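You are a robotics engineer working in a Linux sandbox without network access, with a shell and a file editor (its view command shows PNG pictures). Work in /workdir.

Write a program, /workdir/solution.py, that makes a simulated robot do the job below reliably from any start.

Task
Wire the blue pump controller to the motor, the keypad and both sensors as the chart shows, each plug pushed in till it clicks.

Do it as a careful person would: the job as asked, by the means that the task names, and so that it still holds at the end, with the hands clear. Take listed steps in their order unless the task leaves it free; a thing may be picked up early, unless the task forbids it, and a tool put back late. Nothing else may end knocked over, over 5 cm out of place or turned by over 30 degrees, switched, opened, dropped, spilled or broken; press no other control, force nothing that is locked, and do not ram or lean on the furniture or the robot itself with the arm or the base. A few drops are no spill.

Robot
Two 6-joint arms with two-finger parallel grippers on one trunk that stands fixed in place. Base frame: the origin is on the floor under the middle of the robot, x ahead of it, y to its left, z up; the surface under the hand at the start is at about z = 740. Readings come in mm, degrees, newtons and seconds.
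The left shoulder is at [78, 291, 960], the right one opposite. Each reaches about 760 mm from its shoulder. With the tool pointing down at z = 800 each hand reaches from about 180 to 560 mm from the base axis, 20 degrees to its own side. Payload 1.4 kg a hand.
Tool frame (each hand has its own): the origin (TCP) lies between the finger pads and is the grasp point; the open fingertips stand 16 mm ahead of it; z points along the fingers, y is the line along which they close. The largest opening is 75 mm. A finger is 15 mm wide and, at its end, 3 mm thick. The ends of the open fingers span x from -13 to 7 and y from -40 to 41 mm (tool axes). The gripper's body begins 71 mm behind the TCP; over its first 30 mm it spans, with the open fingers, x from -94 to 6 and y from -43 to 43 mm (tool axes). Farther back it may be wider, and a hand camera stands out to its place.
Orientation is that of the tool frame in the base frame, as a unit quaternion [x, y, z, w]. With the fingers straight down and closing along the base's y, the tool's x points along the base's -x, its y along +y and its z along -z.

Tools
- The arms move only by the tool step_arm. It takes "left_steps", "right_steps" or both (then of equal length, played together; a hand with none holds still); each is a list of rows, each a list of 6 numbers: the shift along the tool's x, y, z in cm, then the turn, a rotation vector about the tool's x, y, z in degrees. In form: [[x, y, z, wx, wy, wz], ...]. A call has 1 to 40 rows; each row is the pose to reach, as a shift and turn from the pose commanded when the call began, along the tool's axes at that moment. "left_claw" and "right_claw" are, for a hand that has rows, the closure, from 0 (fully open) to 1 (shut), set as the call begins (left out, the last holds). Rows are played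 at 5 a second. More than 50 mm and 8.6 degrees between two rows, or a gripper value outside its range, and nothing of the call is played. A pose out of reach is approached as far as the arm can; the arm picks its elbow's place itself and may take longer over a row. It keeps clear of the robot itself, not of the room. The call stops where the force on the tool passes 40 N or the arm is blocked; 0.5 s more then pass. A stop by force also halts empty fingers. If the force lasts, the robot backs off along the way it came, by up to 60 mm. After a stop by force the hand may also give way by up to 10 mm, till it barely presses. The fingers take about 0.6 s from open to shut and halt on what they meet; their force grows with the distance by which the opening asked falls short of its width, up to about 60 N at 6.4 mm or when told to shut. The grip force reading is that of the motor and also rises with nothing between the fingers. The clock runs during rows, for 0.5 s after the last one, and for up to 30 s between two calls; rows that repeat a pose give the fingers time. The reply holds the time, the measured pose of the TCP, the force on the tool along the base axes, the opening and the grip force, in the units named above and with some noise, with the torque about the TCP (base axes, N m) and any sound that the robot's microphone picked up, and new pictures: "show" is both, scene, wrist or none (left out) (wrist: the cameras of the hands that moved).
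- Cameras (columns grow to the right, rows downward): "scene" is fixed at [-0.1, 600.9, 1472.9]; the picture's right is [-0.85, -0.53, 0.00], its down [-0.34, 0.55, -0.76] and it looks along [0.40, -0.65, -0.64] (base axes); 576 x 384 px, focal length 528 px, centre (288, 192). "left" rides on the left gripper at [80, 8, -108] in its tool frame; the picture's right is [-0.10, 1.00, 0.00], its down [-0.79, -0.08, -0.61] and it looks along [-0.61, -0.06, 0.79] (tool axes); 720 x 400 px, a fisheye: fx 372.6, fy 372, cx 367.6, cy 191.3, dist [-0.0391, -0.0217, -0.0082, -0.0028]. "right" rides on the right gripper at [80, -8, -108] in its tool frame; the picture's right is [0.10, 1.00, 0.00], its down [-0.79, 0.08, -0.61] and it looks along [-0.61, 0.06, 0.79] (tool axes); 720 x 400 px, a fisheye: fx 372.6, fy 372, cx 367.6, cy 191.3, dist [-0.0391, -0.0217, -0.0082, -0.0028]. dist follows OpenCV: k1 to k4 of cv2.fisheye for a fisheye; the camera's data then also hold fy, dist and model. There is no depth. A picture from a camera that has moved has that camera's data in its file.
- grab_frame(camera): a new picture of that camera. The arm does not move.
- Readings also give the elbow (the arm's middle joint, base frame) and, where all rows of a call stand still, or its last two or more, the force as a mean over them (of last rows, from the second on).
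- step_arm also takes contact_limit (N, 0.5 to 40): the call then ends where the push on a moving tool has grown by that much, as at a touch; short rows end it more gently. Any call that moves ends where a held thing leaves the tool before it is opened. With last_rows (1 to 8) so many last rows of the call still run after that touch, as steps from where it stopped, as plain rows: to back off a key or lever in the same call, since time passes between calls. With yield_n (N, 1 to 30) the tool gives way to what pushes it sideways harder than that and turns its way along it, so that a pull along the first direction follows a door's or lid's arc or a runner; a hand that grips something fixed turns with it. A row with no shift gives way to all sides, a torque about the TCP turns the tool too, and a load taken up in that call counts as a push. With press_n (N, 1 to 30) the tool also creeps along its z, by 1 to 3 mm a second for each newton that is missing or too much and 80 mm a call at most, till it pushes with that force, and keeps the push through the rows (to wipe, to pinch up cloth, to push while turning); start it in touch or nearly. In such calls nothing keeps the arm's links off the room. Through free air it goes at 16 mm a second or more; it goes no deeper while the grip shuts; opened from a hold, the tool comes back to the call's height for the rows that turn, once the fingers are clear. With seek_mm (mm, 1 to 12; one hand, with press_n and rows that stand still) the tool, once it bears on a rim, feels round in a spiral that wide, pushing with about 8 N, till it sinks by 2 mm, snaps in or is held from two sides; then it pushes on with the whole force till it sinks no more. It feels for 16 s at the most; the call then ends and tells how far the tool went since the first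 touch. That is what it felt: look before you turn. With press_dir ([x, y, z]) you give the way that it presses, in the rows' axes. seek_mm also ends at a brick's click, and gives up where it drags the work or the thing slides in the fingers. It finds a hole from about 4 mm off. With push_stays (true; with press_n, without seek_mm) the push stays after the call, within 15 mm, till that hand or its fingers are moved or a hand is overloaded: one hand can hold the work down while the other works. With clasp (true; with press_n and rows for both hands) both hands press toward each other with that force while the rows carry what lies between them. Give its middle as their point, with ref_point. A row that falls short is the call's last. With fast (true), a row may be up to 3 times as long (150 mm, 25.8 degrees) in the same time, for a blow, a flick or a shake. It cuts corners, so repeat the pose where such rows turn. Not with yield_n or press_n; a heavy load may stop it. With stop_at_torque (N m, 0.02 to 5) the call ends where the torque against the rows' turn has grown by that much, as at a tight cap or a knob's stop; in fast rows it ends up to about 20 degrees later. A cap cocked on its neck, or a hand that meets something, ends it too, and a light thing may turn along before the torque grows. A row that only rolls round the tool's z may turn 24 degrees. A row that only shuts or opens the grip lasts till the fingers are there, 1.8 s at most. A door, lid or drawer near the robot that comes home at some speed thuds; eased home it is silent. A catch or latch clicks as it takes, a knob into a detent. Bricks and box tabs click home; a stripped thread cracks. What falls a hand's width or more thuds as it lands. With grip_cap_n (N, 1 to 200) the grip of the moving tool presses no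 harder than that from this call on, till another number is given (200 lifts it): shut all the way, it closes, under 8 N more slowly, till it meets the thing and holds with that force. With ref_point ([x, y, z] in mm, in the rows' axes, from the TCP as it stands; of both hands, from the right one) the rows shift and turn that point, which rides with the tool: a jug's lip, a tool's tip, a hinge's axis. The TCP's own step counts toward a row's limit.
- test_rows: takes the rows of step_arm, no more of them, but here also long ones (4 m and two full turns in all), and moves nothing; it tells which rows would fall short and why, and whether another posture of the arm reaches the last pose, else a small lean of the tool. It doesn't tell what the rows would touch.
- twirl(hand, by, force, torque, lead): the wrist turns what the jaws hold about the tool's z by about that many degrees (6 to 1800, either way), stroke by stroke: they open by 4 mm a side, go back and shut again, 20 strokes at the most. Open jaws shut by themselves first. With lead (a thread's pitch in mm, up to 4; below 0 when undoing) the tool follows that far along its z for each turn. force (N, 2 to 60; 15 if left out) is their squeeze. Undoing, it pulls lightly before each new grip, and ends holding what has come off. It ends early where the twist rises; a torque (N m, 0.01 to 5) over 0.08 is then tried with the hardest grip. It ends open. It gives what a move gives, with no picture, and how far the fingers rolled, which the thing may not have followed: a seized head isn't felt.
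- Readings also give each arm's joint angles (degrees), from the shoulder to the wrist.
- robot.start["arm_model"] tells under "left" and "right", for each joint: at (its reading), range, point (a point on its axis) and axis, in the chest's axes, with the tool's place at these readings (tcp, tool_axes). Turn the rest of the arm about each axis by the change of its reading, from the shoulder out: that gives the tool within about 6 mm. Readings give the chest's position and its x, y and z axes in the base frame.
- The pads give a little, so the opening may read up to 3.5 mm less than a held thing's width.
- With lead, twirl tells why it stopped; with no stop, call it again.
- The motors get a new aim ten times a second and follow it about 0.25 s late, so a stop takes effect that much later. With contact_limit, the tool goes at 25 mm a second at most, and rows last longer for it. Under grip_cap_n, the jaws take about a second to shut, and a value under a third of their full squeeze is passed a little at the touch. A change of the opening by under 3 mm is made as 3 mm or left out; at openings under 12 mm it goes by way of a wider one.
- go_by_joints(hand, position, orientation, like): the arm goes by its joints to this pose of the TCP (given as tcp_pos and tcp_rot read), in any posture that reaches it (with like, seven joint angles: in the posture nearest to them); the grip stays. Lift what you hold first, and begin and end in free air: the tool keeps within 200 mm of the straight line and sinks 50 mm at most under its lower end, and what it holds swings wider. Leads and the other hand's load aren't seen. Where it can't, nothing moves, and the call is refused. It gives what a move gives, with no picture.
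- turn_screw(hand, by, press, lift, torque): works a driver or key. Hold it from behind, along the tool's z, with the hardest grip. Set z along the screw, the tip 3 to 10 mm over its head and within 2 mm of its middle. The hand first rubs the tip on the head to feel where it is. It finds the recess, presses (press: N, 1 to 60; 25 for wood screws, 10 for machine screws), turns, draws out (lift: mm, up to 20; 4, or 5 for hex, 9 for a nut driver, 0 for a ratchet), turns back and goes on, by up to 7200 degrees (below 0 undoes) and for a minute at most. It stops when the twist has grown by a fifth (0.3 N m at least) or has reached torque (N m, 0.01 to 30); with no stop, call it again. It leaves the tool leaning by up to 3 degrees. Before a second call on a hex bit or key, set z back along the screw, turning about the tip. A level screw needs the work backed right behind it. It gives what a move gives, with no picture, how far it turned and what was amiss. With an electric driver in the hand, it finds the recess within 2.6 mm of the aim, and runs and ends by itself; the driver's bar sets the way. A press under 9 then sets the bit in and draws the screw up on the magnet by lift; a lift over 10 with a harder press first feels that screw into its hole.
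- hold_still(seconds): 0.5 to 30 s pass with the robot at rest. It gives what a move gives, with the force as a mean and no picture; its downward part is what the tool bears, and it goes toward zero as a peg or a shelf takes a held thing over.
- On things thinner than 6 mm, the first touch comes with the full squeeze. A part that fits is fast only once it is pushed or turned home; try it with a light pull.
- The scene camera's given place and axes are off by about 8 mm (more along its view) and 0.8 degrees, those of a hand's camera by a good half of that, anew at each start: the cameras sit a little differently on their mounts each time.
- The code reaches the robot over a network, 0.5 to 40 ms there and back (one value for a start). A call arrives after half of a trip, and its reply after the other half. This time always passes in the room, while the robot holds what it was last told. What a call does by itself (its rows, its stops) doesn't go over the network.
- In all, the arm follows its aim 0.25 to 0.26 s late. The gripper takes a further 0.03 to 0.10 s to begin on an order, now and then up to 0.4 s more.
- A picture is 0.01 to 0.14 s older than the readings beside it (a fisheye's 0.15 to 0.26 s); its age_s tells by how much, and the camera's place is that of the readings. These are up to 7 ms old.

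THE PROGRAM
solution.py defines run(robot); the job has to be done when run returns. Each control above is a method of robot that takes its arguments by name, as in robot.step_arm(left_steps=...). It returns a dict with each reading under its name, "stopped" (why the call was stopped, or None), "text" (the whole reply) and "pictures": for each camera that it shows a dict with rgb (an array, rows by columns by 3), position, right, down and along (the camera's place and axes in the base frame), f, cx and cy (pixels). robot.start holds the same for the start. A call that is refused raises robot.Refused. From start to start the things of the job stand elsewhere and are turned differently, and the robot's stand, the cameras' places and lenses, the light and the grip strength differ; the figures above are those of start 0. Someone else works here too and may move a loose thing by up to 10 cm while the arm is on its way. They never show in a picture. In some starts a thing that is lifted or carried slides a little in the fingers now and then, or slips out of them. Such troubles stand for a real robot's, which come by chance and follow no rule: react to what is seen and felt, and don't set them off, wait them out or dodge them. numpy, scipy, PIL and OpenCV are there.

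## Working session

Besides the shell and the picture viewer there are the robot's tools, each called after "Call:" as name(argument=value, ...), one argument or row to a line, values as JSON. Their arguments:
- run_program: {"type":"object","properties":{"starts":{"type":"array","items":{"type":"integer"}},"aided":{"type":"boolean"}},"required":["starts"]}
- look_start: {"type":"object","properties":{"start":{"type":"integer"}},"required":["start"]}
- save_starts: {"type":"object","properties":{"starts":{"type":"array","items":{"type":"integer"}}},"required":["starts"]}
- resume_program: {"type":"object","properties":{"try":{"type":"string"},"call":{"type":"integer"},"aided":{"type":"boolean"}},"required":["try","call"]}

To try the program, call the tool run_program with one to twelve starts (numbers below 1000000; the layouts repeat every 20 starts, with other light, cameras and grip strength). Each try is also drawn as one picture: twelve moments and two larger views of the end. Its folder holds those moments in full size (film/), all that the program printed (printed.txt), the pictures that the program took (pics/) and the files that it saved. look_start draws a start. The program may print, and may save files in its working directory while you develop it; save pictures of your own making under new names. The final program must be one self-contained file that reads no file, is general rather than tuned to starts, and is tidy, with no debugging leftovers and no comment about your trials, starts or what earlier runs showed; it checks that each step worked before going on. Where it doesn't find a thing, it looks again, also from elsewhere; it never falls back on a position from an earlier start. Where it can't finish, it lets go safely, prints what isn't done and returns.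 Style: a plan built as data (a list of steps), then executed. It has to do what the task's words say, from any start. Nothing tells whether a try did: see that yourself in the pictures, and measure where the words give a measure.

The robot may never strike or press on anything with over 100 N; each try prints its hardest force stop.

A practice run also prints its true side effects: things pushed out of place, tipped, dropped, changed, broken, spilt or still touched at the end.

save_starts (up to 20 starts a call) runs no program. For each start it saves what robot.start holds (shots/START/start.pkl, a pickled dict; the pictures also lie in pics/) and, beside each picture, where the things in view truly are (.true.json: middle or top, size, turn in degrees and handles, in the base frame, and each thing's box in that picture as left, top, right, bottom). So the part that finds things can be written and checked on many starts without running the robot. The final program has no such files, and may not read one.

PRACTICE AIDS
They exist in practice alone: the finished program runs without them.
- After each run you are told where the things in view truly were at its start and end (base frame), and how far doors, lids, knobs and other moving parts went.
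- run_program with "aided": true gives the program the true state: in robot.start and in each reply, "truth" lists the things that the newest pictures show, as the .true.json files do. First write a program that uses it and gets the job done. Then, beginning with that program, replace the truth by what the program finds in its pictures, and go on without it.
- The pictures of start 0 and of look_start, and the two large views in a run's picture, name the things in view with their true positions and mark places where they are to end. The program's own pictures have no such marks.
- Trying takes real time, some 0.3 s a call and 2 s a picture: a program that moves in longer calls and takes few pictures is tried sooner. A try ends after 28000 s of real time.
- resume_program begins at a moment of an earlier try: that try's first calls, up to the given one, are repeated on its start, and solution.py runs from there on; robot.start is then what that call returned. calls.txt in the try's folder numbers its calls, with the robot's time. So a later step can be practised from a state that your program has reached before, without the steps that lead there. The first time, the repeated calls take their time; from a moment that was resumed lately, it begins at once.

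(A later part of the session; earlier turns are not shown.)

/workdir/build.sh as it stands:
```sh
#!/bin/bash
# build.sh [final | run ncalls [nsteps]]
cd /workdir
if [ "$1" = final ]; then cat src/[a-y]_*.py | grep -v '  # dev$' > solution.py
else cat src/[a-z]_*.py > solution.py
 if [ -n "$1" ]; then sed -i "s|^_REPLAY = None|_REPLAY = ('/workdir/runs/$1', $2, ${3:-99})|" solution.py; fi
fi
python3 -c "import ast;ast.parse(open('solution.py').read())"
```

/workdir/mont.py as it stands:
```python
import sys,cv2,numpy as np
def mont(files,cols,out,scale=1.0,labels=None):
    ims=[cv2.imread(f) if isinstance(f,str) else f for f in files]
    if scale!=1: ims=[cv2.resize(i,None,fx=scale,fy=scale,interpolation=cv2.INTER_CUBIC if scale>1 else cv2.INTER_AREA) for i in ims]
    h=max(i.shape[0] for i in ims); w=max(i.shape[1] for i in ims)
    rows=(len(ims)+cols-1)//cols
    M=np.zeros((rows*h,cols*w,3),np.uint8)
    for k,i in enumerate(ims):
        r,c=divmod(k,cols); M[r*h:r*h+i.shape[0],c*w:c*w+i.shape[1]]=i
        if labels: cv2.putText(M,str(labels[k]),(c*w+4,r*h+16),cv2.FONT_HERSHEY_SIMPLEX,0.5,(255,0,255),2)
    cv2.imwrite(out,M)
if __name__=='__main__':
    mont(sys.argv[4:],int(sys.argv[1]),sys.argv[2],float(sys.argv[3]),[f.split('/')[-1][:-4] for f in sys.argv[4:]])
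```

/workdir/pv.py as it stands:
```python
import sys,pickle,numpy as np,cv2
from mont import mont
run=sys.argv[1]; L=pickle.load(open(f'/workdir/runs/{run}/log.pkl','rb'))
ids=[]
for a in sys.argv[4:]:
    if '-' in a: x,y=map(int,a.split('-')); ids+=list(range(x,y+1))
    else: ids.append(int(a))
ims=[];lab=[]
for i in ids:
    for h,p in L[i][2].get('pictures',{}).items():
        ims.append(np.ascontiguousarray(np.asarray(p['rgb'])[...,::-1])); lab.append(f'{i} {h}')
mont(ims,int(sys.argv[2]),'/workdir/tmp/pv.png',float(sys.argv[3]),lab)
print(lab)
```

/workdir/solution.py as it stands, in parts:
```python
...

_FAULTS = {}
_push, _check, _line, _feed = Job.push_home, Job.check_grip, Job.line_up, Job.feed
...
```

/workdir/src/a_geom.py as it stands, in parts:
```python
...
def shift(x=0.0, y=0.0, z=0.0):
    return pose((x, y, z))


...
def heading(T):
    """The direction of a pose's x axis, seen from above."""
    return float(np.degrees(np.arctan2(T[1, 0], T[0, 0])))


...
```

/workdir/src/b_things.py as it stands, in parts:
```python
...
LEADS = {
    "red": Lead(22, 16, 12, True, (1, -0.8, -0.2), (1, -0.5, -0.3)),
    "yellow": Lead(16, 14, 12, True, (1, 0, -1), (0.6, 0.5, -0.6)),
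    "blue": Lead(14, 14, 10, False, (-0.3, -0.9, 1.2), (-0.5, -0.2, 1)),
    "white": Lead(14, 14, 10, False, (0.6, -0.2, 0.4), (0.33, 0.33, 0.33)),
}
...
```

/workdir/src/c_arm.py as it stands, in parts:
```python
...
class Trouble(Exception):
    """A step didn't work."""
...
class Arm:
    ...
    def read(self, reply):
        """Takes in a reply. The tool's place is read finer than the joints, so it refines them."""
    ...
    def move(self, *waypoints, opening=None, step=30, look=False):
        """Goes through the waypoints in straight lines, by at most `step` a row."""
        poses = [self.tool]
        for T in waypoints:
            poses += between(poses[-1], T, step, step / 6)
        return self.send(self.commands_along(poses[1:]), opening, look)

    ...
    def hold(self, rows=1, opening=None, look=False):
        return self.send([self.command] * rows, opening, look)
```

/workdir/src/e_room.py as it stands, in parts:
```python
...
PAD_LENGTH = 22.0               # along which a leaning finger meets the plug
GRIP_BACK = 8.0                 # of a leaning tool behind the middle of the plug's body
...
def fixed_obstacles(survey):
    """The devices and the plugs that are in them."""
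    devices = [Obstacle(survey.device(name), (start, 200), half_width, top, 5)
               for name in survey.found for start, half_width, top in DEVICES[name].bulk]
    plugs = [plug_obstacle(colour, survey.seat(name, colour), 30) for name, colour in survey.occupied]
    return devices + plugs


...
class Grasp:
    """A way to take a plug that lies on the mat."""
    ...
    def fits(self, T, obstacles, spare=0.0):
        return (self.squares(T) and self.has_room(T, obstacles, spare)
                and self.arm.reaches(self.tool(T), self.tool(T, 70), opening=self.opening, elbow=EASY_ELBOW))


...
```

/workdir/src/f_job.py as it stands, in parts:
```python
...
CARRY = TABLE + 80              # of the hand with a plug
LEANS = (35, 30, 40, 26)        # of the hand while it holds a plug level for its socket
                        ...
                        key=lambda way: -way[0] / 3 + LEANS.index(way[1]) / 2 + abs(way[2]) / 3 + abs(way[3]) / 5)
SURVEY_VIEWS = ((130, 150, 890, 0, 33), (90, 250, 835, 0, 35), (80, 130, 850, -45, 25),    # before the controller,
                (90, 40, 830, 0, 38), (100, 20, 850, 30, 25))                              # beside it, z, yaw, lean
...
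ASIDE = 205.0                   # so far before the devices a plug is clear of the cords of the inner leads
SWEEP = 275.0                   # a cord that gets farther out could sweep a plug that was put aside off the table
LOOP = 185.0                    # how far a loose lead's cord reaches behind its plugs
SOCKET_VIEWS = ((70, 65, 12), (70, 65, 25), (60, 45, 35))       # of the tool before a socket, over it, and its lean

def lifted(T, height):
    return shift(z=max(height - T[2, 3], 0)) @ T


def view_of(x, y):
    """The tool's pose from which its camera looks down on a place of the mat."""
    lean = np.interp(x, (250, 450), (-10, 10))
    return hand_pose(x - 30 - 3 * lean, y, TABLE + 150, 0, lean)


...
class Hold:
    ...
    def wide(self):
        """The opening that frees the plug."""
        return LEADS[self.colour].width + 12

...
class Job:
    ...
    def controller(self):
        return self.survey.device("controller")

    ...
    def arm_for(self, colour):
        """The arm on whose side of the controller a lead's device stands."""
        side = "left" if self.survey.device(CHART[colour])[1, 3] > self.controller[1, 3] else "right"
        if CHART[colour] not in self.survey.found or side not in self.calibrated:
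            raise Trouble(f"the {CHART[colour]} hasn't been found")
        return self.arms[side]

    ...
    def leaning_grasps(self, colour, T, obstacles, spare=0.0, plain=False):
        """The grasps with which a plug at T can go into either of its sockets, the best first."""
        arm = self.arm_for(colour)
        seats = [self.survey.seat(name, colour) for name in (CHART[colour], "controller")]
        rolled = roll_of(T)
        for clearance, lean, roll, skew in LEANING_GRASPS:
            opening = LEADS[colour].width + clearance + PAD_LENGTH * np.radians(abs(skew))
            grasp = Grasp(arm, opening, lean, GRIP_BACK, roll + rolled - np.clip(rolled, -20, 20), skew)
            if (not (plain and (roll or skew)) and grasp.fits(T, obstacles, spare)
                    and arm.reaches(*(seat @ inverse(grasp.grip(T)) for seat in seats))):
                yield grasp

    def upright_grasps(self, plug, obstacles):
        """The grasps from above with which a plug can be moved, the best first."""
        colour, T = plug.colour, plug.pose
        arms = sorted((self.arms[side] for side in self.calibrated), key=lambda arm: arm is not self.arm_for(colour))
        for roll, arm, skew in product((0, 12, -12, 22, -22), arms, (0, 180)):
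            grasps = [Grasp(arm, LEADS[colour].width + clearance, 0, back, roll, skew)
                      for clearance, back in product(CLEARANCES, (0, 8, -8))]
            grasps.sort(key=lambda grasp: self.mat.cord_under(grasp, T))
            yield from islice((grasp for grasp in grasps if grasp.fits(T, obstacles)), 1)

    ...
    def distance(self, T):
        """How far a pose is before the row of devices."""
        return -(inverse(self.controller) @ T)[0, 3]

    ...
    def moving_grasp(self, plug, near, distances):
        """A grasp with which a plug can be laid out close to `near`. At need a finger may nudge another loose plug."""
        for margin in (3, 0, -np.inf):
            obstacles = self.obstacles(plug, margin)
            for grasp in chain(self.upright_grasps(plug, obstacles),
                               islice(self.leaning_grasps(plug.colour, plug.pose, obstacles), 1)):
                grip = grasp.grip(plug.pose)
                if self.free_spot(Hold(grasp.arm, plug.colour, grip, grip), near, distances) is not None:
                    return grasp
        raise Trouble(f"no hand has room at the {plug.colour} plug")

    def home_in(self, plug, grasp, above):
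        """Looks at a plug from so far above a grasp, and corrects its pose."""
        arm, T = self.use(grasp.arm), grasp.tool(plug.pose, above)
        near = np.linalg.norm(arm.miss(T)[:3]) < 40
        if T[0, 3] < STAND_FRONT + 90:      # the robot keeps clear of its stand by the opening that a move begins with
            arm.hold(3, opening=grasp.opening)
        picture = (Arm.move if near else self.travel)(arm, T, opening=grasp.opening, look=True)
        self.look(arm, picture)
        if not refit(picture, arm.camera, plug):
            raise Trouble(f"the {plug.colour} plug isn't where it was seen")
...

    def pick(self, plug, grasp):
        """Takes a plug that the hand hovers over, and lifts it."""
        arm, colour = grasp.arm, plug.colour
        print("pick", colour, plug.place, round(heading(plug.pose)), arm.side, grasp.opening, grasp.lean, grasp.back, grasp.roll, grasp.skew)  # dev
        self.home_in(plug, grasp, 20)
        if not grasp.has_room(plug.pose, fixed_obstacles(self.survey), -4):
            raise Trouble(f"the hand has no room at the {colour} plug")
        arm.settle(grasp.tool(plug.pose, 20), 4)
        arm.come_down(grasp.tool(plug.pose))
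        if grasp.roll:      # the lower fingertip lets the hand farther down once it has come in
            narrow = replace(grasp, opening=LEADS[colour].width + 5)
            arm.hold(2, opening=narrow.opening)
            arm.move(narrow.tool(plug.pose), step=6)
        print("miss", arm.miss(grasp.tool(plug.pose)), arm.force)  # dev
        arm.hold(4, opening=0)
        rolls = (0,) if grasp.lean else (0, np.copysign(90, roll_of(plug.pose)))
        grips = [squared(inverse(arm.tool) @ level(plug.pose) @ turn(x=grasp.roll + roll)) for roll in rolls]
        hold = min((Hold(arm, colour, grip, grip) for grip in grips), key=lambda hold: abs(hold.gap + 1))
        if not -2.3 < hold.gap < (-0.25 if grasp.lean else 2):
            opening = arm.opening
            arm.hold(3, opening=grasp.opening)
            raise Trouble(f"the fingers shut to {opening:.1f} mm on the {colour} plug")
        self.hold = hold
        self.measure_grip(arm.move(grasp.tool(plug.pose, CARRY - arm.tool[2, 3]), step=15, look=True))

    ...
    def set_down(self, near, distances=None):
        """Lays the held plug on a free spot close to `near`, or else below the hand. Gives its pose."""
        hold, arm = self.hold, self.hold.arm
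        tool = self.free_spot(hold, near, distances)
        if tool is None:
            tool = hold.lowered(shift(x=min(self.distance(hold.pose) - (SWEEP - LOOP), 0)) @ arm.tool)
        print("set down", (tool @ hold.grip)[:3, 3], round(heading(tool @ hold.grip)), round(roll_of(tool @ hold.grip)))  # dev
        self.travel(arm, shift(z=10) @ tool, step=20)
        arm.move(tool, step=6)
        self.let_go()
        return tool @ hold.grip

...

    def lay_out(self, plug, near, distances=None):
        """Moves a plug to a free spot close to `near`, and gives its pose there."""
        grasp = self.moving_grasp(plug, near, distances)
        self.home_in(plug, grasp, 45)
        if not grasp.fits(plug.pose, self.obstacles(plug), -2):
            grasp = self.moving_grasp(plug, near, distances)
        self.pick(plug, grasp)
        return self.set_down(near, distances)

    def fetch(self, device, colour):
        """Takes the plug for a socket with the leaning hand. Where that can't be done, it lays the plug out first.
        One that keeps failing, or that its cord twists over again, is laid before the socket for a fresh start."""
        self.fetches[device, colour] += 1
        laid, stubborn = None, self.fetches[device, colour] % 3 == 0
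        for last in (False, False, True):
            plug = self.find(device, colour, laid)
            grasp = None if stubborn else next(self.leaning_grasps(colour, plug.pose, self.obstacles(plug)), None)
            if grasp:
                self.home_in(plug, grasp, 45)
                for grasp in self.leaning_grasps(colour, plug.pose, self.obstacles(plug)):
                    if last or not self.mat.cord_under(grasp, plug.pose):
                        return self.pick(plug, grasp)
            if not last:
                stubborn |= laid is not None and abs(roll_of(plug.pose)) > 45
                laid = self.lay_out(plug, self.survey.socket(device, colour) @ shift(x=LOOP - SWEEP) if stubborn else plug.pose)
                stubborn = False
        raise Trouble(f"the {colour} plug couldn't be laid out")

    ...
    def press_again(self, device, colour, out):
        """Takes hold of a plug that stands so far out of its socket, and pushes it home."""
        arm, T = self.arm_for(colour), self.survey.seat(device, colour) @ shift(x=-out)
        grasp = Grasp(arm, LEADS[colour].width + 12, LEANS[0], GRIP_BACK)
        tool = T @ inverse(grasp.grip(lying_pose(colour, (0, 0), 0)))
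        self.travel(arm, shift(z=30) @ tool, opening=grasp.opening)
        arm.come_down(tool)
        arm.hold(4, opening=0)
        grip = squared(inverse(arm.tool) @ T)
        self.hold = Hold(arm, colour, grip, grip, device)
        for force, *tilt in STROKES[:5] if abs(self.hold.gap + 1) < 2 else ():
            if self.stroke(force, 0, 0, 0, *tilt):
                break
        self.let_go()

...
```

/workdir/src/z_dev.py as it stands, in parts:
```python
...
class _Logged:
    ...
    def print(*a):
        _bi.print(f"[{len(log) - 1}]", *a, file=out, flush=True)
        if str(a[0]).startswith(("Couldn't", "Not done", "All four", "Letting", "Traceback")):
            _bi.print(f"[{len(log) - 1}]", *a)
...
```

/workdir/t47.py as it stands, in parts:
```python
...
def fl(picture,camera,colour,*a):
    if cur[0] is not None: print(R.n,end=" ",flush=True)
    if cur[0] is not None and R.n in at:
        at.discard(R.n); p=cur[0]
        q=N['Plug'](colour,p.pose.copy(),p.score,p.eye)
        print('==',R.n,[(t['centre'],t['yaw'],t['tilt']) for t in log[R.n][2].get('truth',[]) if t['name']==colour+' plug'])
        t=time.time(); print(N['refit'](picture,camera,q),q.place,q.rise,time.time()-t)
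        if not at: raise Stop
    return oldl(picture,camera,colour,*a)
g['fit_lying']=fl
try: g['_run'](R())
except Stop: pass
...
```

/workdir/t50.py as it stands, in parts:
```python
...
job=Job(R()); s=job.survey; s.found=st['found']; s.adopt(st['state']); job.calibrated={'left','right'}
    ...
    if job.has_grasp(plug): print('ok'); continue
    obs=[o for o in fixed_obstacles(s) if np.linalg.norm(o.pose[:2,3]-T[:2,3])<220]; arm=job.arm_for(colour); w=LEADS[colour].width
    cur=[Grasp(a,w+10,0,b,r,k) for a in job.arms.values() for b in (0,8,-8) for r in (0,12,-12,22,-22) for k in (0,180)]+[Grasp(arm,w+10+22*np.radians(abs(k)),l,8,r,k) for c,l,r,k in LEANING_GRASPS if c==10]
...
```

```bash
cd /workdir; python3 - <<'E'
p='src/f_job.py'; s=open(p).read()
s=s.replace('''SURVEY_VIEWS =''','''PINCHES = sorted(product((0, 20, 40), (0, 8, -8, 14, 21), (0, 12, -12, 22, -22), (0, 20, -20, 35, -35)),
                 key=lambda way: np.abs(way) @ (0.1, 1, 1, 1))  # lean, back, roll and skew at a plug that is hemmed in
SURVEY_VIEWS =''')
s=s.replace('''            opening = LEADS[colour].width + clearance + PAD_LENGTH * np.radians(abs(skew))
            grasp = Grasp(arm, opening, lean, GRIP_BACK, roll + rolled - np.clip(rolled, -20, 20), skew)
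''','''            roll += rolled - np.clip(rolled, -20, 20)
            grasp = Grasp(arm, opening_for(colour, clearance, skew), lean, GRIP_BACK, roll, skew)
''') if False else s
s=s.replace('''            opening = LEADS[colour].width + clearance + PAD_LENGTH * np.radians(abs(skew))
''','''            opening = opening_for(colour, clearance, skew)
''')
s=s.replace('''def view_of(x, y):''','''def opening_for(colour, clearance, skew=0.0):
    return LEADS[colour].width + clearance + PAD_LENGTH * np.radians(abs(skew))


def view_of(x, y):''')
s=s.replace("grasps = [Grasp(arm, LEADS[colour].width + clearance, 0, back, roll, skew)","grasps = [Grasp(arm, opening_for(colour, clearance), 0, back, roll, skew)")
s=s.replace("narrow = replace(grasp, opening=LEADS[colour].width + 5)","narrow = replace(grasp, opening=opening_for(colour, 5))")
s=s.replace("        return LEADS[self.colour].width + 12","        return opening_for(self.colour, 12)")
s=s.replace("grasp = Grasp(arm, LEADS[colour].width + 12, LEANS[0], GRIP_BACK)","grasp = Grasp(arm, opening_for(colour, 12), LEANS[0], GRIP_BACK)")
s=s.replace('''        """A grasp with which a plug can be laid out close to `near`. At need a finger may nudge another loose plug."""
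''','''        """A grasp with which a plug can be laid out close to `near`, or None.
        At need a finger may nudge another loose plug."""
''')
s=s.replace('''                    return grasp
        raise Trouble(f"no hand has room at the {plug.colour} plug")
''','''                    return grasp
        return None

    def pinch_for(self, plug):
        """Some way to get the fingers round a plug or its sleeve."""
        arm, obstacles = self.arm_for(plug.colour), fixed_obstacles(self.survey)
        for spare, (lean, back, roll, skew) in product((0, -2.5), PINCHES):
            grasp = Grasp(arm, opening_for(plug.colour, 10, skew), lean, back, roll, skew)
            if grasp.fits(plug.pose, obstacles, spare):
                return grasp
        raise Trouble(f"no hand has room at the {plug.colour} plug")
''')
s=s.replace('''    def pick(self, plug, grasp):
        """Takes a plug that the hand hovers over, and lifts it."""
''','''    def close_on(self, plug, grasp):
        """Lowers the hand that hovers over a plug, and shuts the fingers on it."""
''')
s=s.replace('''        arm.hold(4, opening=0)
        rolls = (0,) if grasp.lean''','''        arm.hold(4, opening=0)

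    def pick(self, plug, grasp):
        """Takes a plug that the hand hovers over, and lifts it."""
        arm, colour = grasp.arm, plug.colour
        self.close_on(plug, grasp)
        rolls = (0,) if grasp.lean''')
s=s.replace('''    def lay_out(self, plug, near, distances=None):
        """Moves a plug to a free spot close to `near`, and gives its pose there."""
        grasp = self.moving_grasp(plug, near, distances)
        self.home_in(plug, grasp, 45)
        if not grasp.fits(plug.pose, self.obstacles(plug), -2):
            grasp = self.moving_grasp(plug, near, distances)
        self.pick(plug, grasp)
''','''    def draw_out(self, plug):
        """Draws a plug that is hemmed in out onto the open mat, and gives its pose there."""
        self.home_in(plug, self.pinch_for(plug), 45)
        grasp, way = self.pinch_for(plug), shift(x=self.distance(plug.pose) - OPEN_MAT)
        self.close_on(plug, grasp)
        grasp.arm.move(shift(z=5) @ way @ grasp.arm.tool, step=10)
        grasp.arm.hold(3, opening=grasp.opening)
        return way @ plug.pose

    def lay_out(self, plug, near, distances=None):
        """Moves a plug to a free spot close to `near`, and gives its pose there."""
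        grasp = self.moving_grasp(plug, near, distances)
        if grasp:
            self.home_in(plug, grasp, 45)
            if not grasp.fits(plug.pose, self.obstacles(plug), -2):
                grasp = self.moving_grasp(plug, near, distances)
        if not grasp:
            return self.draw_out(plug)
        self.pick(plug, grasp)
''')
s=s.replace('''SWEEP = 275.0                   # a cord that gets farther out could sweep a plug that was put aside off the table
LOOP = 185.0                    # how far a loose lead's cord reaches behind its plugs
''','''OPEN_MAT = 90.0                 # and so far before them the hand has room at a plug
LOOP = 185.0                    # how far a loose lead's cord reaches behind its plugs
SWEEP = OPEN_MAT + LOOP         # a cord that gets farther out could sweep a plug that was put aside off the table
''')
s=s.replace("min(self.distance(hold.pose) - (SWEEP - LOOP), 0)","min(self.distance(hold.pose) - OPEN_MAT, 0)")
s=s.replace("@ shift(x=LOOP - SWEEP) if stubborn","@ shift(x=-OPEN_MAT) if stubborn")
open(p,'w').write(s)
E
./build.sh; python3 - <<'E'
s=open('/workdir/t50.py').read()
s=s[:s.index("    obs=[o for o")]+'''    t=time.time()
    try: g=job.pinch_for(plug); r=(round(g.opening),g.lean,g.back,g.roll,g.skew)
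    except Trouble: r=None
    print(colour,np.round([job.distance(T),T[1,3]-job.controller[1,3],heading(T)]),r,round(time.time()-t,1),flush=True)
'''
open('/workdir/t51.py','w').write(s)
E
timeout 570 python3 t51.py | sort | uniq -c
```

```text
      1 blue [  33. -209.   12.] (24, 20, 21, 22, 0) 0.2
      1 blue [  45. -195.  -71.] (32, 0, -8, 12, -20) 0.6
     41 ok
      1 red [ 16. 197. -93.] None 0.9
      1 red [ 17. 199.  96.] None 0.8
      1 red [ 22. 226.  14.] (32, 40, 8, -22, 0) 0.1
      1 red [ 34. 155. -60.] (32, 20, -8, 12, 0) 0.0
      1 red [ 42. 191. -98.] None 0.9
      1 red [ 58.  62. -82.] (40, 0, -8, 0, -20) 0.1
      1 red [ 68. 210.  21.] (45, 20, 14, 0, -35) 0.4
      1 red [45. 98. 24.] (45, 20, 0, -22, 35) 0.4
      1 red [46. 79. 99.] None 0.9
      1 white [  55. -198.  -51.] (37, 40, 8, 0, 35) 0.3
      1 white [  58. -212.  -47.] (24, 20, -8, 22, 0) 0.1
      1 white [ 14. -77. -70.] None 0.9
      1 white [ 31. -42.  76.] (24, 20, 0, -22, 0) 0.0
      1 white [ 35. -18.  31.] (37, 40, 14, -12, 35) 0.5
      1 yellow [ 21. 159. -39.] (34, 20, 8, 22, -20) 0.2
      1 yellow [ 47. 225.  55.] (26, 20, -8, -12, 0) 0.0
      1 yellow [ 56. 158. -22.] (26, 20, 0, 22, 0) 0.1
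```

```bash
cd /workdir; python3 - <<'E'
p='src/f_job.py'; s=open(p).read()
s=s.replace('''        grasp, way = self.pinch_for(plug), shift(x=self.distance(plug.pose) - OPEN_MAT)
        self.close_on(plug, grasp)
        grasp.arm.move(shift(z=5) @ way @ grasp.arm.tool, step=10)
        grasp.arm.hold(3, opening=grasp.opening)
        return way @ plug.pose
''','''        grasp, way = self.pinch_for(plug), shift(x=self.distance(plug.pose) - OPEN_MAT)
        arm = grasp.arm
        self.close_on(plug, grasp)
        try:
            arm.move(shift(z=5) @ way @ arm.tool, step=10)
        finally:
            arm.hold(3, opening=grasp.opening)
        arm.move(lifted(arm.tool, CARRY), step=12)
        return way @ plug.pose
''')
open(p,'w').write(s)
E
./build.sh 039_start86 238 2; sed -n 236,241p runs/039_start86/calls.txt | cut -c1-150
```

```text
236 647.5 s step_arm
237 649.1 s step_arm
238 652.1 s step_arm
239 654.7 s step_arm
240 657.1 s step_arm
241 663.2 s step_arm
```

Call:
resume_program(
  try="039_start86",
  call=238,
  aided=true,
)

```text
start 86: the program ran to its end; ended at 820 s after 56 calls; force stops 0; side effects: none; picture: runs/040_start86/film.png
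truly, at the start (base frame, mm): red lead middle [354.0, 340.0, 742.0]; red plug middle [278.0, 230.0, 748.0], turned 155.0 degrees; red plug middle [317.0, 212.0, 748.0], turned 155.0 degrees; yellow lead middle [421.0, 139.0, 743.0]; yellow plug middle [356.0, 52.0, 747.0], turned 154.0 degrees; yellow plug middle [395.0, 33.0, 747.0], turned 154.0 degrees; blue lead middle [455.0, -208.0, 743.0]; blue plug middle [399.0, -124.0, 747.0], turned 33.0 degrees; blue plug middle [436.0, -100.0, 747.0], turned 33.0 degrees; white lead middle [275.0, -242.0, 742.0]; white plug middle [259.0, -111.0, 747.0], turned -2.0 degrees; white plug middle [303.0, -113.0, 747.0], turned -3.0 degrees
truly, at the end (base frame, mm): red lead middle [370.0, 217.0, 761.0]; red plug middle [475.0, 74.0, 785.0], turned -90.0 degrees; red plug middle [475.0, 360.0, 785.0], turned -90.0 degrees; yellow lead middle [387.0, 186.0, 772.0]; yellow plug middle [475.0, 122.0, 785.0], turned 90.0 degrees; yellow plug middle [476.0, 240.0, 785.0], turned 90.0 degrees; blue lead middle [387.0, -87.0, 764.0]; blue plug middle [474.0, -140.0, 785.0], turned -90.0 degrees; blue plug middle [474.0, -22.0, 785.0], turned -90.0 degrees; white lead middle [304.0, -268.0, 752.0]; white plug middle [259.0, -111.0, 747.0], turned -4.0 degrees; white plug middle [474.0, -260.0, 785.0], turned -90.0 degrees; wiring chart middle [791.0, 71.0, 873.0], turned -78.0 degrees
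```

```bash
cd /workdir; grep -v "look\|feed\|room [0-9-]\|lined\|stroke" runs/040_start86/out.txt | cut -c1-200; python3 pv.py 040_start86 3 0.7 240-262
```

```text
[238] STEP plug the yellow lead into the controller
[240] seen [('red', array([256., 229.]), -86, 10, 2.32), ('yellow', array([464., 196.]), -39, 0, 2.22), ('white', array([ 253., -114.]), 85, -2, 1.83)]
[241] hover 0.0 0.91 0.88 [ 2.32  2.5   0.69  0.06 -2.04 -1.31] [467.62 196.49 747.21] -40 0
[241] pick yellow [467.62 196.49 747.  ] -40 left 26.0 20 0 22 0
[242] hover 0 0.92 0.88 [ 0.33  0.12  0.17 -0.31  0.76  0.04] [467.95 196.37 747.17] -40 0
[246] miss [ 0.75 -0.28  0.28 -0.06  0.11  0.07] [-1.6 -0.7  2. ]
[252] seen [('yellow', array([445., 157.]), -67, 0, 2.37), ('red', array([255., 229.]), -86, 10, 2.37), ('white', array([ 251., -117.]), 88, -10, 1.83)]
[253] hover 0.0 0.86 0.58 [-0.38 -1.47  1.66  1.03 11.    6.43] [443.35 157.36 746.82] -60 0
[253] pick yellow [443.35 157.36 747.  ] -60 left 36.0 35 8.0 0.0 0
[254] hover 0 0.91 0.72 [ 0.17  0.09 -0.05 -0.14  0.43  0.29] [443.51 157.25 746.95] -60 0
[255] miss [ 1.84 -1.26 -0.64  0.18  0.05  0.08] [-0.1  0.6  2. ]
[257] grip 0.85 [ 0.44 -0.03 -0.08 -0.01 -0.1  -0.13] 0.89 [ 1.22 -0.07 -0.39  0.01 -0.48 -0.1 ] 15.1 [-10.54   0.01  10.39]
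[258] grip 0.84 [ 0.05  0.07  0.09  0.01 -0.08 -0.03] 0.84 [ 0.07  0.06  0.08  0.02 -0.12 -0.03] 15.0 [-10.14  -0.07  10.22]
[259] grip 0.89 [ 0.15  0.02  0.08  0.03  0.05 -0.12] 0.89 [ 0.26  0.01  0.05  0.03  0.06 -0.11] 15.0 [-10.27  -0.03  10.2 ]
[260] grip 0.85 [ 0.1  -0.    0.13  0.04 -0.09 -0.15] 0.85 [ 0.14 -0.01  0.11  0.04 -0.16 -0.14] 15.0 [-10.19  -0.02  10.18]
[271] check controller yellow 1.8 0.38
[271] STEP plug the red lead into the controller
[273] seen [('red', array([256., 229.]), -86, 11, 2.33), ('white', array([ 253., -114.]), 85, -2, 1.81)]
[275] hover 0.0 0.93 0.86 [  2.9   -0.46   3.82 -10.45 -10.89  -1.32] [254.86 225.47 746.68] -88 0
[275] pick red [254.86 225.47 748.  ] -88 left 42.0 35 8.0 0.0 0
[277] hover 0 0.93 0.89 [ 0.47 -0.25 -1.65 -0.35  0.56 -0.13] [254.63 224.99 746.35] -88 0
[278] miss [ 1.19 -1.35 -0.07  0.6   0.14 -0.51] [1.4 0.5 0. ]
[280] grip 0.88 [ 0.11  0.05 -1.13  0.05  0.26 -0.11] 0.89 [ 0.6   0.02 -1.35  0.05  0.12 -0.12] 21.1 [-9.15 -0.06 10.01]
[281] grip 0.74 [ 0.19  0.01 -1.2   0.16  1.04 -0.29] 0.74 [ 0.57 -0.01 -1.36  0.16  1.15 -0.29] 21.1 [-9.37 -0.03  9.95]
[282] grip 0.75 [ 0.05  0.06 -1.11  0.1   0.59 -0.26] 0.74 [ 0.56  0.03 -1.33  0.1   0.52 -0.27] 21.1 [-9.15 -0.09  9.94]
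[283] grip 0.77 [ 0.07  0.01 -1.16  0.11  0.7  -0.3 ] 0.73 [ 0.48 -0.01 -1.34  0.1   0.68 -0.3 ] 21.1 [-9.19 -0.04  9.97]
[294] check controller red 1.8 0.2
['240 left', '241 left', '242 left', '251 left', '252 left', '253 left', '254 left', '257 left', '258 left', '259 left', '260 left']
```

View /workdir/tmp/pv.png

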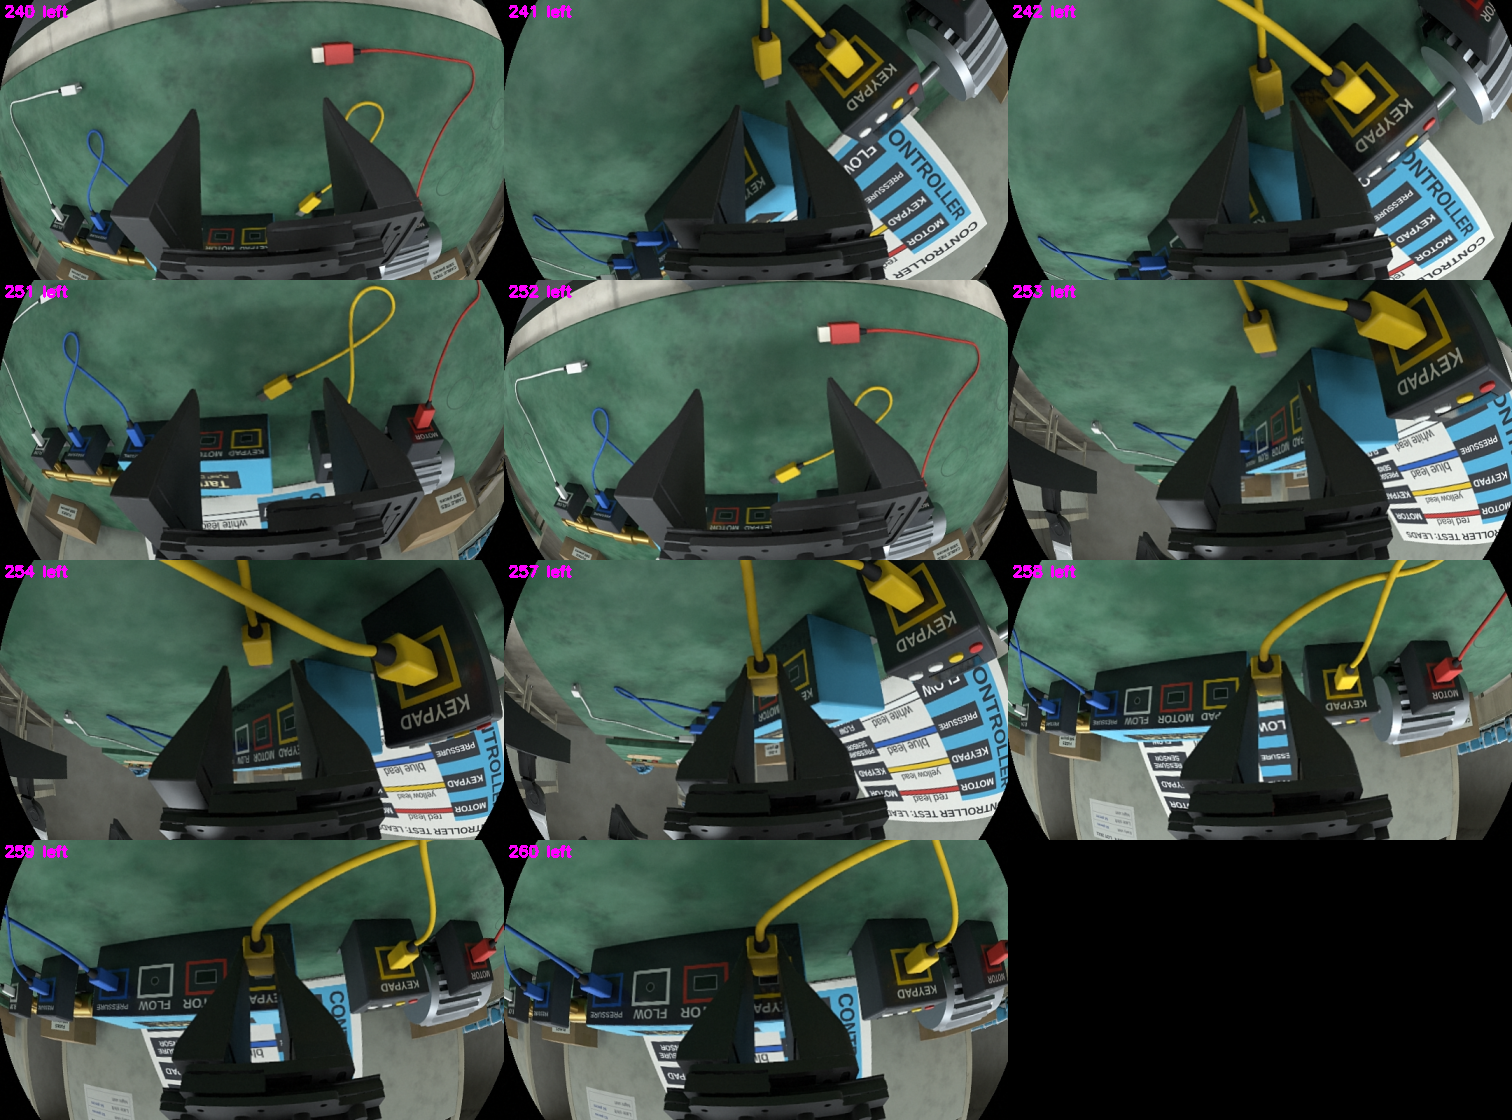

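```bash
cd /workdir; mkdir -p old/v7; cp src/* old/v7/; ./build.sh; sed -i 's|^_FAULTS = {}|_FAULTS = {("white","flow sensor"):["drop near"],("red","motor"):["drop far","slid"],("blue","pressure sensor"):["drop far","drop near"],("blue","controller"):["drop far"],("yellow","keypad"):["drop near","drop far"],("yellow","controller"):["drop near"],("white","controller"):["drop far","drop near"],("red","controller"):["drop far","halfway"]}|' solution.py; grep -c "^_FAULTS = {(" solution.py
```

```text
1
```

Call:
run_program(
  starts=[88,89,91,93,95,98],
  aided=true,
)

```text
start 88: the program ran to its end; ended at 2026 s after 784 calls; force stops 0; side effects: none; picture: runs/041_start88/film.png
truly, at the start (base frame, mm): red lead middle [372.0, 92.0, 743.0]; red plug middle [298.0, -18.0, 748.0], turned 154.0 degrees; red plug middle [335.0, -34.0, 748.0], turned 159.0 degrees; yellow lead middle [396.0, 57.0, 745.0]; yellow plug middle [412.0, -51.0, 747.0], turned -159.0 degrees; yellow plug middle [454.0, -34.0, 747.0], turned -161.0 degrees; blue lead middle [338.0, -252.0, 744.0]; blue plug middle [376.0, -152.0, 747.0], turned -34.0 degrees; blue plug middle [413.0, -175.0, 747.0], turned -31.0 degrees; white lead middle [326.0, -266.0, 744.0]; white plug middle [260.0, -152.0, 747.0], turned 20.0 degrees; white plug middle [293.0, -138.0, 747.0], turned 23.0 degrees
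truly, at the end (base frame, mm): red lead middle [428.0, 89.0, 770.0]; red plug middle [475.0, 210.0, 784.0], turned -90.0 degrees; red plug middle [475.0, -76.0, 784.0], turned 90.0 degrees; yellow lead middle [422.0, 89.0, 770.0]; yellow plug middle [475.0, -28.0, 785.0], turned -91.0 degrees; yellow plug middle [475.0, 90.0, 785.0], turned -90.0 degrees; blue lead middle [376.0, -224.0, 761.0]; blue plug middle [473.0, -172.0, 783.0], turned -90.0 degrees; blue plug middle [474.0, -290.0, 785.0], turned -90.0 degrees; white lead middle [398.0, -264.0, 769.0]; white plug middle [474.0, -410.0, 785.0], turned -91.0 degrees; white plug middle [474.0, -124.0, 785.0], turned -123.0 degrees
[31] Couldn't plug the white lead into the flow sensor: the white plug hasn't got to its socket
[72] Couldn't put the other white plug aside: no loose white plug was found
[80] Couldn't put the other white plug aside: no loose white plug was found
[88] Couldn't put the other white plug aside: no loose white plug was found
[96] Couldn't put the other white plug aside: no loose white plug was found
[104] Couldn't put the other white plug aside: no loose white plug was found
[117] Couldn't plug the red lead into the motor: the red plug isn't seen between the fingers
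[128] Couldn't plug the red lead into the motor: test slide
[161] Couldn't plug the red lead into the motor: the fingers shut to 24.9 mm on the red plug
[170] Couldn't plug the red lead into the motor: the fingers shut to 25.6 mm on the red plug
[255] Couldn't plug the blue lead into the pressure sensor: the blue plug isn't seen between the fingers
[273] Couldn't plug the blue lead into the pressure sensor: the blue plug hasn't got to its socket
[325] Couldn't plug the blue lead into the controller: the blue plug isn't seen between the fingers
[367] Couldn't plug the yellow lead into the keypad: the yellow plug hasn't got to its socket
[385] Couldn't plug the yellow lead into the keypad: the yellow plug isn't seen between the fingers
[438] Couldn't plug the yellow lead into the controller: the yellow plug hasn't got to its socket
[476] Couldn't plug the yellow lead into the controller: the yellow plug hasn't got to its socket
[492] Couldn't plug the yellow lead into the controller: the fingers shut to 0.0 mm on the yellow plug
[536] Couldn't plug the yellow lead into the controller: the yellow plug hasn't got to its socket
[590] Couldn't plug the red lead into the controller: the red plug isn't seen between the fingers
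[624] Couldn't plug the red lead into the controller: the red plug stands 4 mm out of the controller
[651] Couldn't plug the white lead into the controller: the white plug isn't seen between the fingers
[670] Couldn't plug the white lead into the controller: the white plug hasn't got to its socket
[684] Couldn't plug the white lead into the controller: no hand has room at the white plug
[693] Couldn't plug the white lead into the controller: no hand has room at the white plug
[784] Not done: put the other white plug aside

start 89: the program ran to its end; ended at 1224 s after 493 calls; force stops 0; side effects: none; picture: runs/041_start89/film.png
truly, at the start (base frame, mm): red lead middle [288.0, 289.0, 742.0]; red plug middle [299.0, 156.0, 748.0], turned -166.0 degrees; red plug middle [342.0, 167.0, 748.0], turned -166.0 degrees; yellow lead middle [457.0, 249.0, 743.0]; yellow plug middle [421.0, 146.0, 747.0], turned 173.0 degrees; yellow plug middle [465.0, 141.0, 747.0], turned 173.0 degrees; blue lead middle [383.0, -61.0, 743.0]; blue plug middle [397.0, 45.0, 747.0], turned -19.0 degrees; blue plug middle [438.0, 30.0, 747.0], turned -19.0 degrees; white lead middle [237.0, -95.0, 735.0]; white plug middle [300.0, 21.0, 747.0], turned -38.0 degrees; white plug middle [334.0, -7.0, 747.0], turned -38.0 degrees
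truly, at the end (base frame, mm): red lead middle [419.0, 266.0, 762.0]; red plug middle [525.0, 124.0, 784.0], turned -89.0 degrees; red plug middle [525.0, 410.0, 785.0], turned -90.0 degrees; yellow lead middle [424.0, 231.0, 763.0]; yellow plug middle [526.0, 172.0, 785.0], turned -90.0 degrees; yellow plug middle [525.0, 290.0, 785.0], turned -90.0 degrees; blue lead middle [424.0, -32.0, 763.0]; blue plug middle [524.0, 28.0, 785.0], turned -90.0 degrees; blue plug middle [524.0, -90.0, 785.0], turned -90.0 degrees; white lead middle [420.0, -67.0, 763.0]; white plug middle [524.0, 76.0, 785.0], turned -90.0 degrees; white plug middle [524.0, -210.0, 785.0], turned -90.0 degrees
[31] Couldn't plug the white lead into the flow sensor: the white plug hasn't got to its socket
[71] Couldn't plug the red lead into the motor: the red plug isn't seen between the fingers
[81] Couldn't plug the red lead into the motor: test slide
[95] Couldn't plug the red lead into the motor: the left arm stopped short: stopped in row 7 (left hand): the held thing left the tool; the commanded pose is now the measured one
[134] Couldn't plug the blue lead into the pressure sensor: the blue plug isn't seen between the fingers
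[152] Couldn't plug the blue lead into the pressure sensor: the blue plug hasn't got to its socket
[200] Couldn't plug the blue lead into the controller: the blue plug isn't seen between the fingers
[242] Couldn't plug the yellow lead into the keypad: the yellow plug hasn't got to its socket
[250] Couldn't plug the yellow lead into the keypad: the yellow plug isn't where it was seen
[276] Couldn't plug the yellow lead into the keypad: the yellow plug isn't seen between the fingers
[316] Couldn't plug the yellow lead into the controller: the yellow plug hasn't got to its socket
[354] Couldn't plug the red lead into the controller: the red plug isn't seen between the fingers
[409] Couldn't plug the white lead into the controller: the white plug isn't seen between the fingers
[443] Couldn't plug the white lead into the controller: the white plug hasn't got to its socket
[493] All four leads are plugged in.

start 91: the program ran to its end; ended at 1200 s after 486 calls; force stops 0; side effects: none; picture: runs/041_start91/film.png
truly, at the start (base frame, mm): red lead middle [279.0, 212.0, 742.0]; red plug middle [297.0, 81.0, 748.0], turned -163.0 degrees; red plug middle [339.0, 94.0, 748.0], turned -163.0 degrees; yellow lead middle [478.0, 70.0, 743.0]; yellow plug middle [415.0, -19.0, 747.0], turned 157.0 degrees; yellow plug middle [456.0, -36.0, 747.0], turned 157.0 degrees; blue lead middle [417.0, -221.0, 743.0]; blue plug middle [417.0, -114.0, 747.0], turned -12.0 degrees; blue plug middle [460.0, -123.0, 747.0], turned -12.0 degrees; white lead middle [315.0, -217.0, 742.0]; white plug middle [316.0, -85.0, 747.0], turned -10.0 degrees; white plug middle [360.0, -93.0, 747.0], turned -10.0 degrees
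truly, at the end (base frame, mm): red lead middle [419.0, 117.0, 762.0]; red plug middle [525.0, -26.0, 784.0], turned -90.0 degrees; red plug middle [525.0, 260.0, 785.0], turned -90.0 degrees; yellow lead middle [424.0, 81.0, 763.0]; yellow plug middle [526.0, 22.0, 785.0], turned -90.0 degrees; yellow plug middle [526.0, 140.0, 785.0], turned -90.0 degrees; blue lead middle [424.0, -181.0, 763.0]; blue plug middle [524.0, -122.0, 785.0], turned -90.0 degrees; blue plug middle [524.0, -240.0, 785.0], turned -90.0 degrees; white lead middle [420.0, -217.0, 763.0]; white plug middle [524.0, -74.0, 785.0], turned -90.0 degrees; white plug middle [524.0, -360.0, 785.0], turned -90.0 degrees
[30] Couldn't plug the white lead into the flow sensor: the white plug hasn't got to its socket
[70] Couldn't plug the red lead into the motor: the red plug isn't seen between the fingers
[80] Couldn't plug the red lead into the motor: test slide
[133] Couldn't plug the blue lead into the pressure sensor: the blue plug isn't seen between the fingers
[151] Couldn't plug the blue lead into the pressure sensor: the blue plug hasn't got to its socket
[200] Couldn't plug the blue lead into the controller: the blue plug isn't seen between the fingers
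[242] Couldn't plug the yellow lead into the keypad: the yellow plug hasn't got to its socket
[260] Couldn't plug the yellow lead into the keypad: the yellow plug isn't seen between the fingers
[314] Couldn't plug the yellow lead into the controller: the yellow plug hasn't got to its socket
[352] Couldn't plug the red lead into the controller: the red plug isn't seen between the fingers
[407] Couldn't plug the white lead into the controller: the white plug isn't seen between the fingers
[437] Couldn't plug the white lead into the controller: the white plug hasn't got to its socket
[486] All four leads are plugged in.

start 93: the program ran to its end; ended at 1437 s after 560 calls; force stops 0; side effects: none; picture: runs/041_start93/film.png
truly, at the start (base frame, mm): red lead middle [327.0, 144.0, 742.0]; red plug middle [266.0, 26.0, 748.0], turned 162.0 degrees; red plug middle [308.0, 12.0, 748.0], turned 162.0 degrees; yellow lead middle [376.0, 32.0, 743.0]; yellow plug middle [391.0, -76.0, 747.0], turned -161.0 degrees; yellow plug middle [432.0, -61.0, 747.0], turned -161.0 degrees; blue lead middle [432.0, -370.0, 743.0]; blue plug middle [413.0, -265.0, 747.0], turned -1.0 degrees; blue plug middle [457.0, -266.0, 747.0], turned -1.0 degrees; white lead middle [287.0, -271.0, 742.0]; white plug middle [296.0, -139.0, 747.0], turned -13.0 degrees; white plug middle [339.0, -150.0, 747.0], turned -13.0 degrees
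truly, at the end (base frame, mm): red lead middle [369.0, 67.0, 762.0]; red plug middle [475.0, -76.0, 784.0], turned -90.0 degrees; red plug middle [475.0, 210.0, 785.0], turned -90.0 degrees; yellow lead middle [374.0, 33.0, 763.0]; yellow plug middle [475.0, -28.0, 785.0], turned -90.0 degrees; yellow plug middle [475.0, 90.0, 785.0], turned -90.0 degrees; blue lead middle [374.0, -232.0, 763.0]; blue plug middle [474.0, -172.0, 785.0], turned -90.0 degrees; blue plug middle [474.0, -290.0, 785.0], turned -90.0 degrees; white lead middle [370.0, -267.0, 764.0]; white plug middle [474.0, -124.0, 785.0], turned -90.0 degrees; white plug middle [474.0, -410.0, 785.0], turned -90.0 degrees
[31] Couldn't plug the white lead into the flow sensor: the white plug hasn't got to its socket
[96] Couldn't plug the red lead into the motor: the red plug isn't seen between the fingers
[106] Couldn't plug the red lead into the motor: test slide
[164] Couldn't plug the blue lead into the pressure sensor: the blue plug isn't seen between the fingers
[204] Couldn't plug the blue lead into the pressure sensor: the blue plug hasn't got to its socket
[257] Couldn't plug the blue lead into the controller: the blue plug isn't seen between the fingers
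[297] Couldn't plug the yellow lead into the keypad: the yellow plug hasn't got to its socket
[317] Couldn't plug the yellow lead into the keypad: the yellow plug isn't seen between the fingers
[372] Couldn't plug the yellow lead into the controller: the yellow plug hasn't got to its socket
[379] Couldn't plug the yellow lead into the controller: no hand has room at the yellow plug
[381] Couldn't plug the yellow lead into the controller: no hand has room at the yellow plug
[383] Couldn't plug the yellow lead into the controller: no hand has room at the yellow plug
[385] Couldn't plug the yellow lead into the controller: no hand has room at the yellow plug
[398] Couldn't plug the red lead into the controller: the red plug isn't seen between the fingers
[441] Couldn't plug the white lead into the controller: the white plug isn't seen between the fingers
[472] Couldn't plug the white lead into the controller: the white plug hasn't got to its socket
[520] Couldn't see that the yellow plug is home in the controller: no hand has room at the yellow plug
[522] Couldn't see that the yellow plug is home in the controller: no hand has room at the yellow plug
[524] Couldn't see that the yellow plug is home in the controller: no hand has room at the yellow plug
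[560] All four leads are plugged in.

start 95: the program ran to its end; ended at 1338 s after 531 calls; force stops 0; side effects: none; picture: runs/041_start95/film.png
truly, at the start (base frame, mm): red lead middle [283.0, 234.0, 742.0]; red plug middle [252.0, 105.0, 748.0], turned 176.0 degrees; red plug middle [296.0, 102.0, 748.0], turned 176.0 degrees; yellow lead middle [384.0, 197.0, 743.0]; yellow plug middle [376.0, 88.0, 747.0], turned -172.0 degrees; yellow plug middle [420.0, 94.0, 747.0], turned -172.0 degrees; blue lead middle [370.0, -92.0, 743.0]; blue plug middle [360.0, 15.0, 747.0], turned -6.0 degrees; blue plug middle [404.0, 10.0, 747.0], turned -6.0 degrees; white lead middle [296.0, -185.0, 743.0]; white plug middle [320.0, -57.0, 747.0], turned -20.0 degrees; white plug middle [362.0, -70.0, 748.0], turned -22.0 degrees
truly, at the end (base frame, mm): red lead middle [370.0, 166.0, 762.0]; red plug middle [475.0, 24.0, 784.0], turned -89.0 degrees; red plug middle [475.0, 310.0, 785.0], turned -90.0 degrees; yellow lead middle [374.0, 131.0, 763.0]; yellow plug middle [476.0, 72.0, 785.0], turned -90.0 degrees; yellow plug middle [476.0, 190.0, 785.0], turned -90.0 degrees; blue lead middle [374.0, -131.0, 763.0]; blue plug middle [474.0, -72.0, 785.0], turned -90.0 degrees; blue plug middle [474.0, -190.0, 785.0], turned -90.0 degrees; white lead middle [370.0, -167.0, 764.0]; white plug middle [474.0, -24.0, 786.0], turned -90.0 degrees; white plug middle [474.0, -310.0, 785.0], turned -90.0 degrees
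[42] Couldn't plug the white lead into the flow sensor: the white plug hasn't got to its socket
[94] Couldn't plug the red lead into the motor: the red plug isn't seen between the fingers
[118] Couldn't plug the red lead into the motor: test slide
[174] Couldn't plug the blue lead into the pressure sensor: the blue plug isn't seen between the fingers
[192] Couldn't plug the blue lead into the pressure sensor: the blue plug hasn't got to its socket
[243] Couldn't plug the blue lead into the controller: the blue plug isn't seen between the fingers
[283] Couldn't plug the yellow lead into the keypad: the yellow plug hasn't got to its socket
[301] Couldn't plug the yellow lead into the keypad: the yellow plug isn't seen between the fingers
[354] Couldn't plug the yellow lead into the controller: the yellow plug hasn't got to its socket
[397] Couldn't plug the red lead into the controller: the red plug isn't seen between the fingers
[454] Couldn't plug the white lead into the controller: the white plug isn't seen between the fingers
[484] Couldn't plug the white lead into the controller: the white plug hasn't got to its socket
[531] All four leads are plugged in.

start 98: the program ran to its end; ended at 1357 s after 536 calls; force stops 0; side effects: none; picture: runs/041_start98/film.png
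truly, at the start (base frame, mm): red lead middle [320.0, 186.0, 742.0]; red plug middle [285.0, 58.0, 748.0], turned 174.0 degrees; red plug middle [329.0, 54.0, 748.0], turned 174.0 degrees; yellow lead middle [421.0, 305.0, 743.0]; yellow plug middle [402.0, 198.0, 747.0], turned -178.0 degrees; yellow plug middle [446.0, 199.0, 747.0], turned -178.0 degrees; blue lead middle [421.0, -26.0, 743.0]; blue plug middle [409.0, 80.0, 747.0], turned -5.0 degrees; blue plug middle [453.0, 76.0, 747.0], turned -5.0 degrees; white lead middle [348.0, -256.0, 742.0]; white plug middle [326.0, -126.0, 747.0], turned 0.0 degrees; white plug middle [371.0, -126.0, 747.0], turned 0.0 degrees
truly, at the end (base frame, mm): red lead middle [369.0, 216.0, 762.0]; red plug middle [475.0, 74.0, 784.0], turned -90.0 degrees; red plug middle [475.0, 360.0, 785.0], turned -90.0 degrees; yellow lead middle [374.0, 181.0, 763.0]; yellow plug middle [476.0, 122.0, 785.0], turned -90.0 degrees; yellow plug middle [475.0, 240.0, 785.0], turned -90.0 degrees; blue lead middle [374.0, -81.0, 763.0]; blue plug middle [474.0, -22.0, 785.0], turned -90.0 degrees; blue plug middle [474.0, -140.0, 785.0], turned -90.0 degrees; white lead middle [369.0, -117.0, 763.0]; white plug middle [474.0, 26.0, 785.0], turned -89.0 degrees; white plug middle [474.0, -260.0, 785.0], turned -90.0 degrees
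[32] Couldn't plug the white lead into the flow sensor: the white plug hasn't got to its socket
[91] Couldn't plug the red lead into the motor: the red plug isn't seen between the fingers
[115] Couldn't plug the red lead into the motor: test slide
[175] Couldn't plug the blue lead into the pressure sensor: the blue plug isn't seen between the fingers
[193] Couldn't plug the blue lead into the pressure sensor: the blue plug hasn't got to its socket
[245] Couldn't plug the blue lead into the controller: the blue plug isn't seen between the fingers
[290] Couldn't plug the yellow lead into the keypad: the yellow plug hasn't got to its socket
[308] Couldn't plug the yellow lead into the keypad: the yellow plug isn't seen between the fingers
[360] Couldn't plug the yellow lead into the controller: the yellow plug hasn't got to its socket
[399] Couldn't plug the red lead into the controller: the red plug isn't seen between the fingers
[453] Couldn't plug the white lead into the controller: the white plug isn't seen between the fingers
[485] Couldn't plug the white lead into the controller: the white plug hasn't got to its socket
[536] All four leads are plugged in.
```

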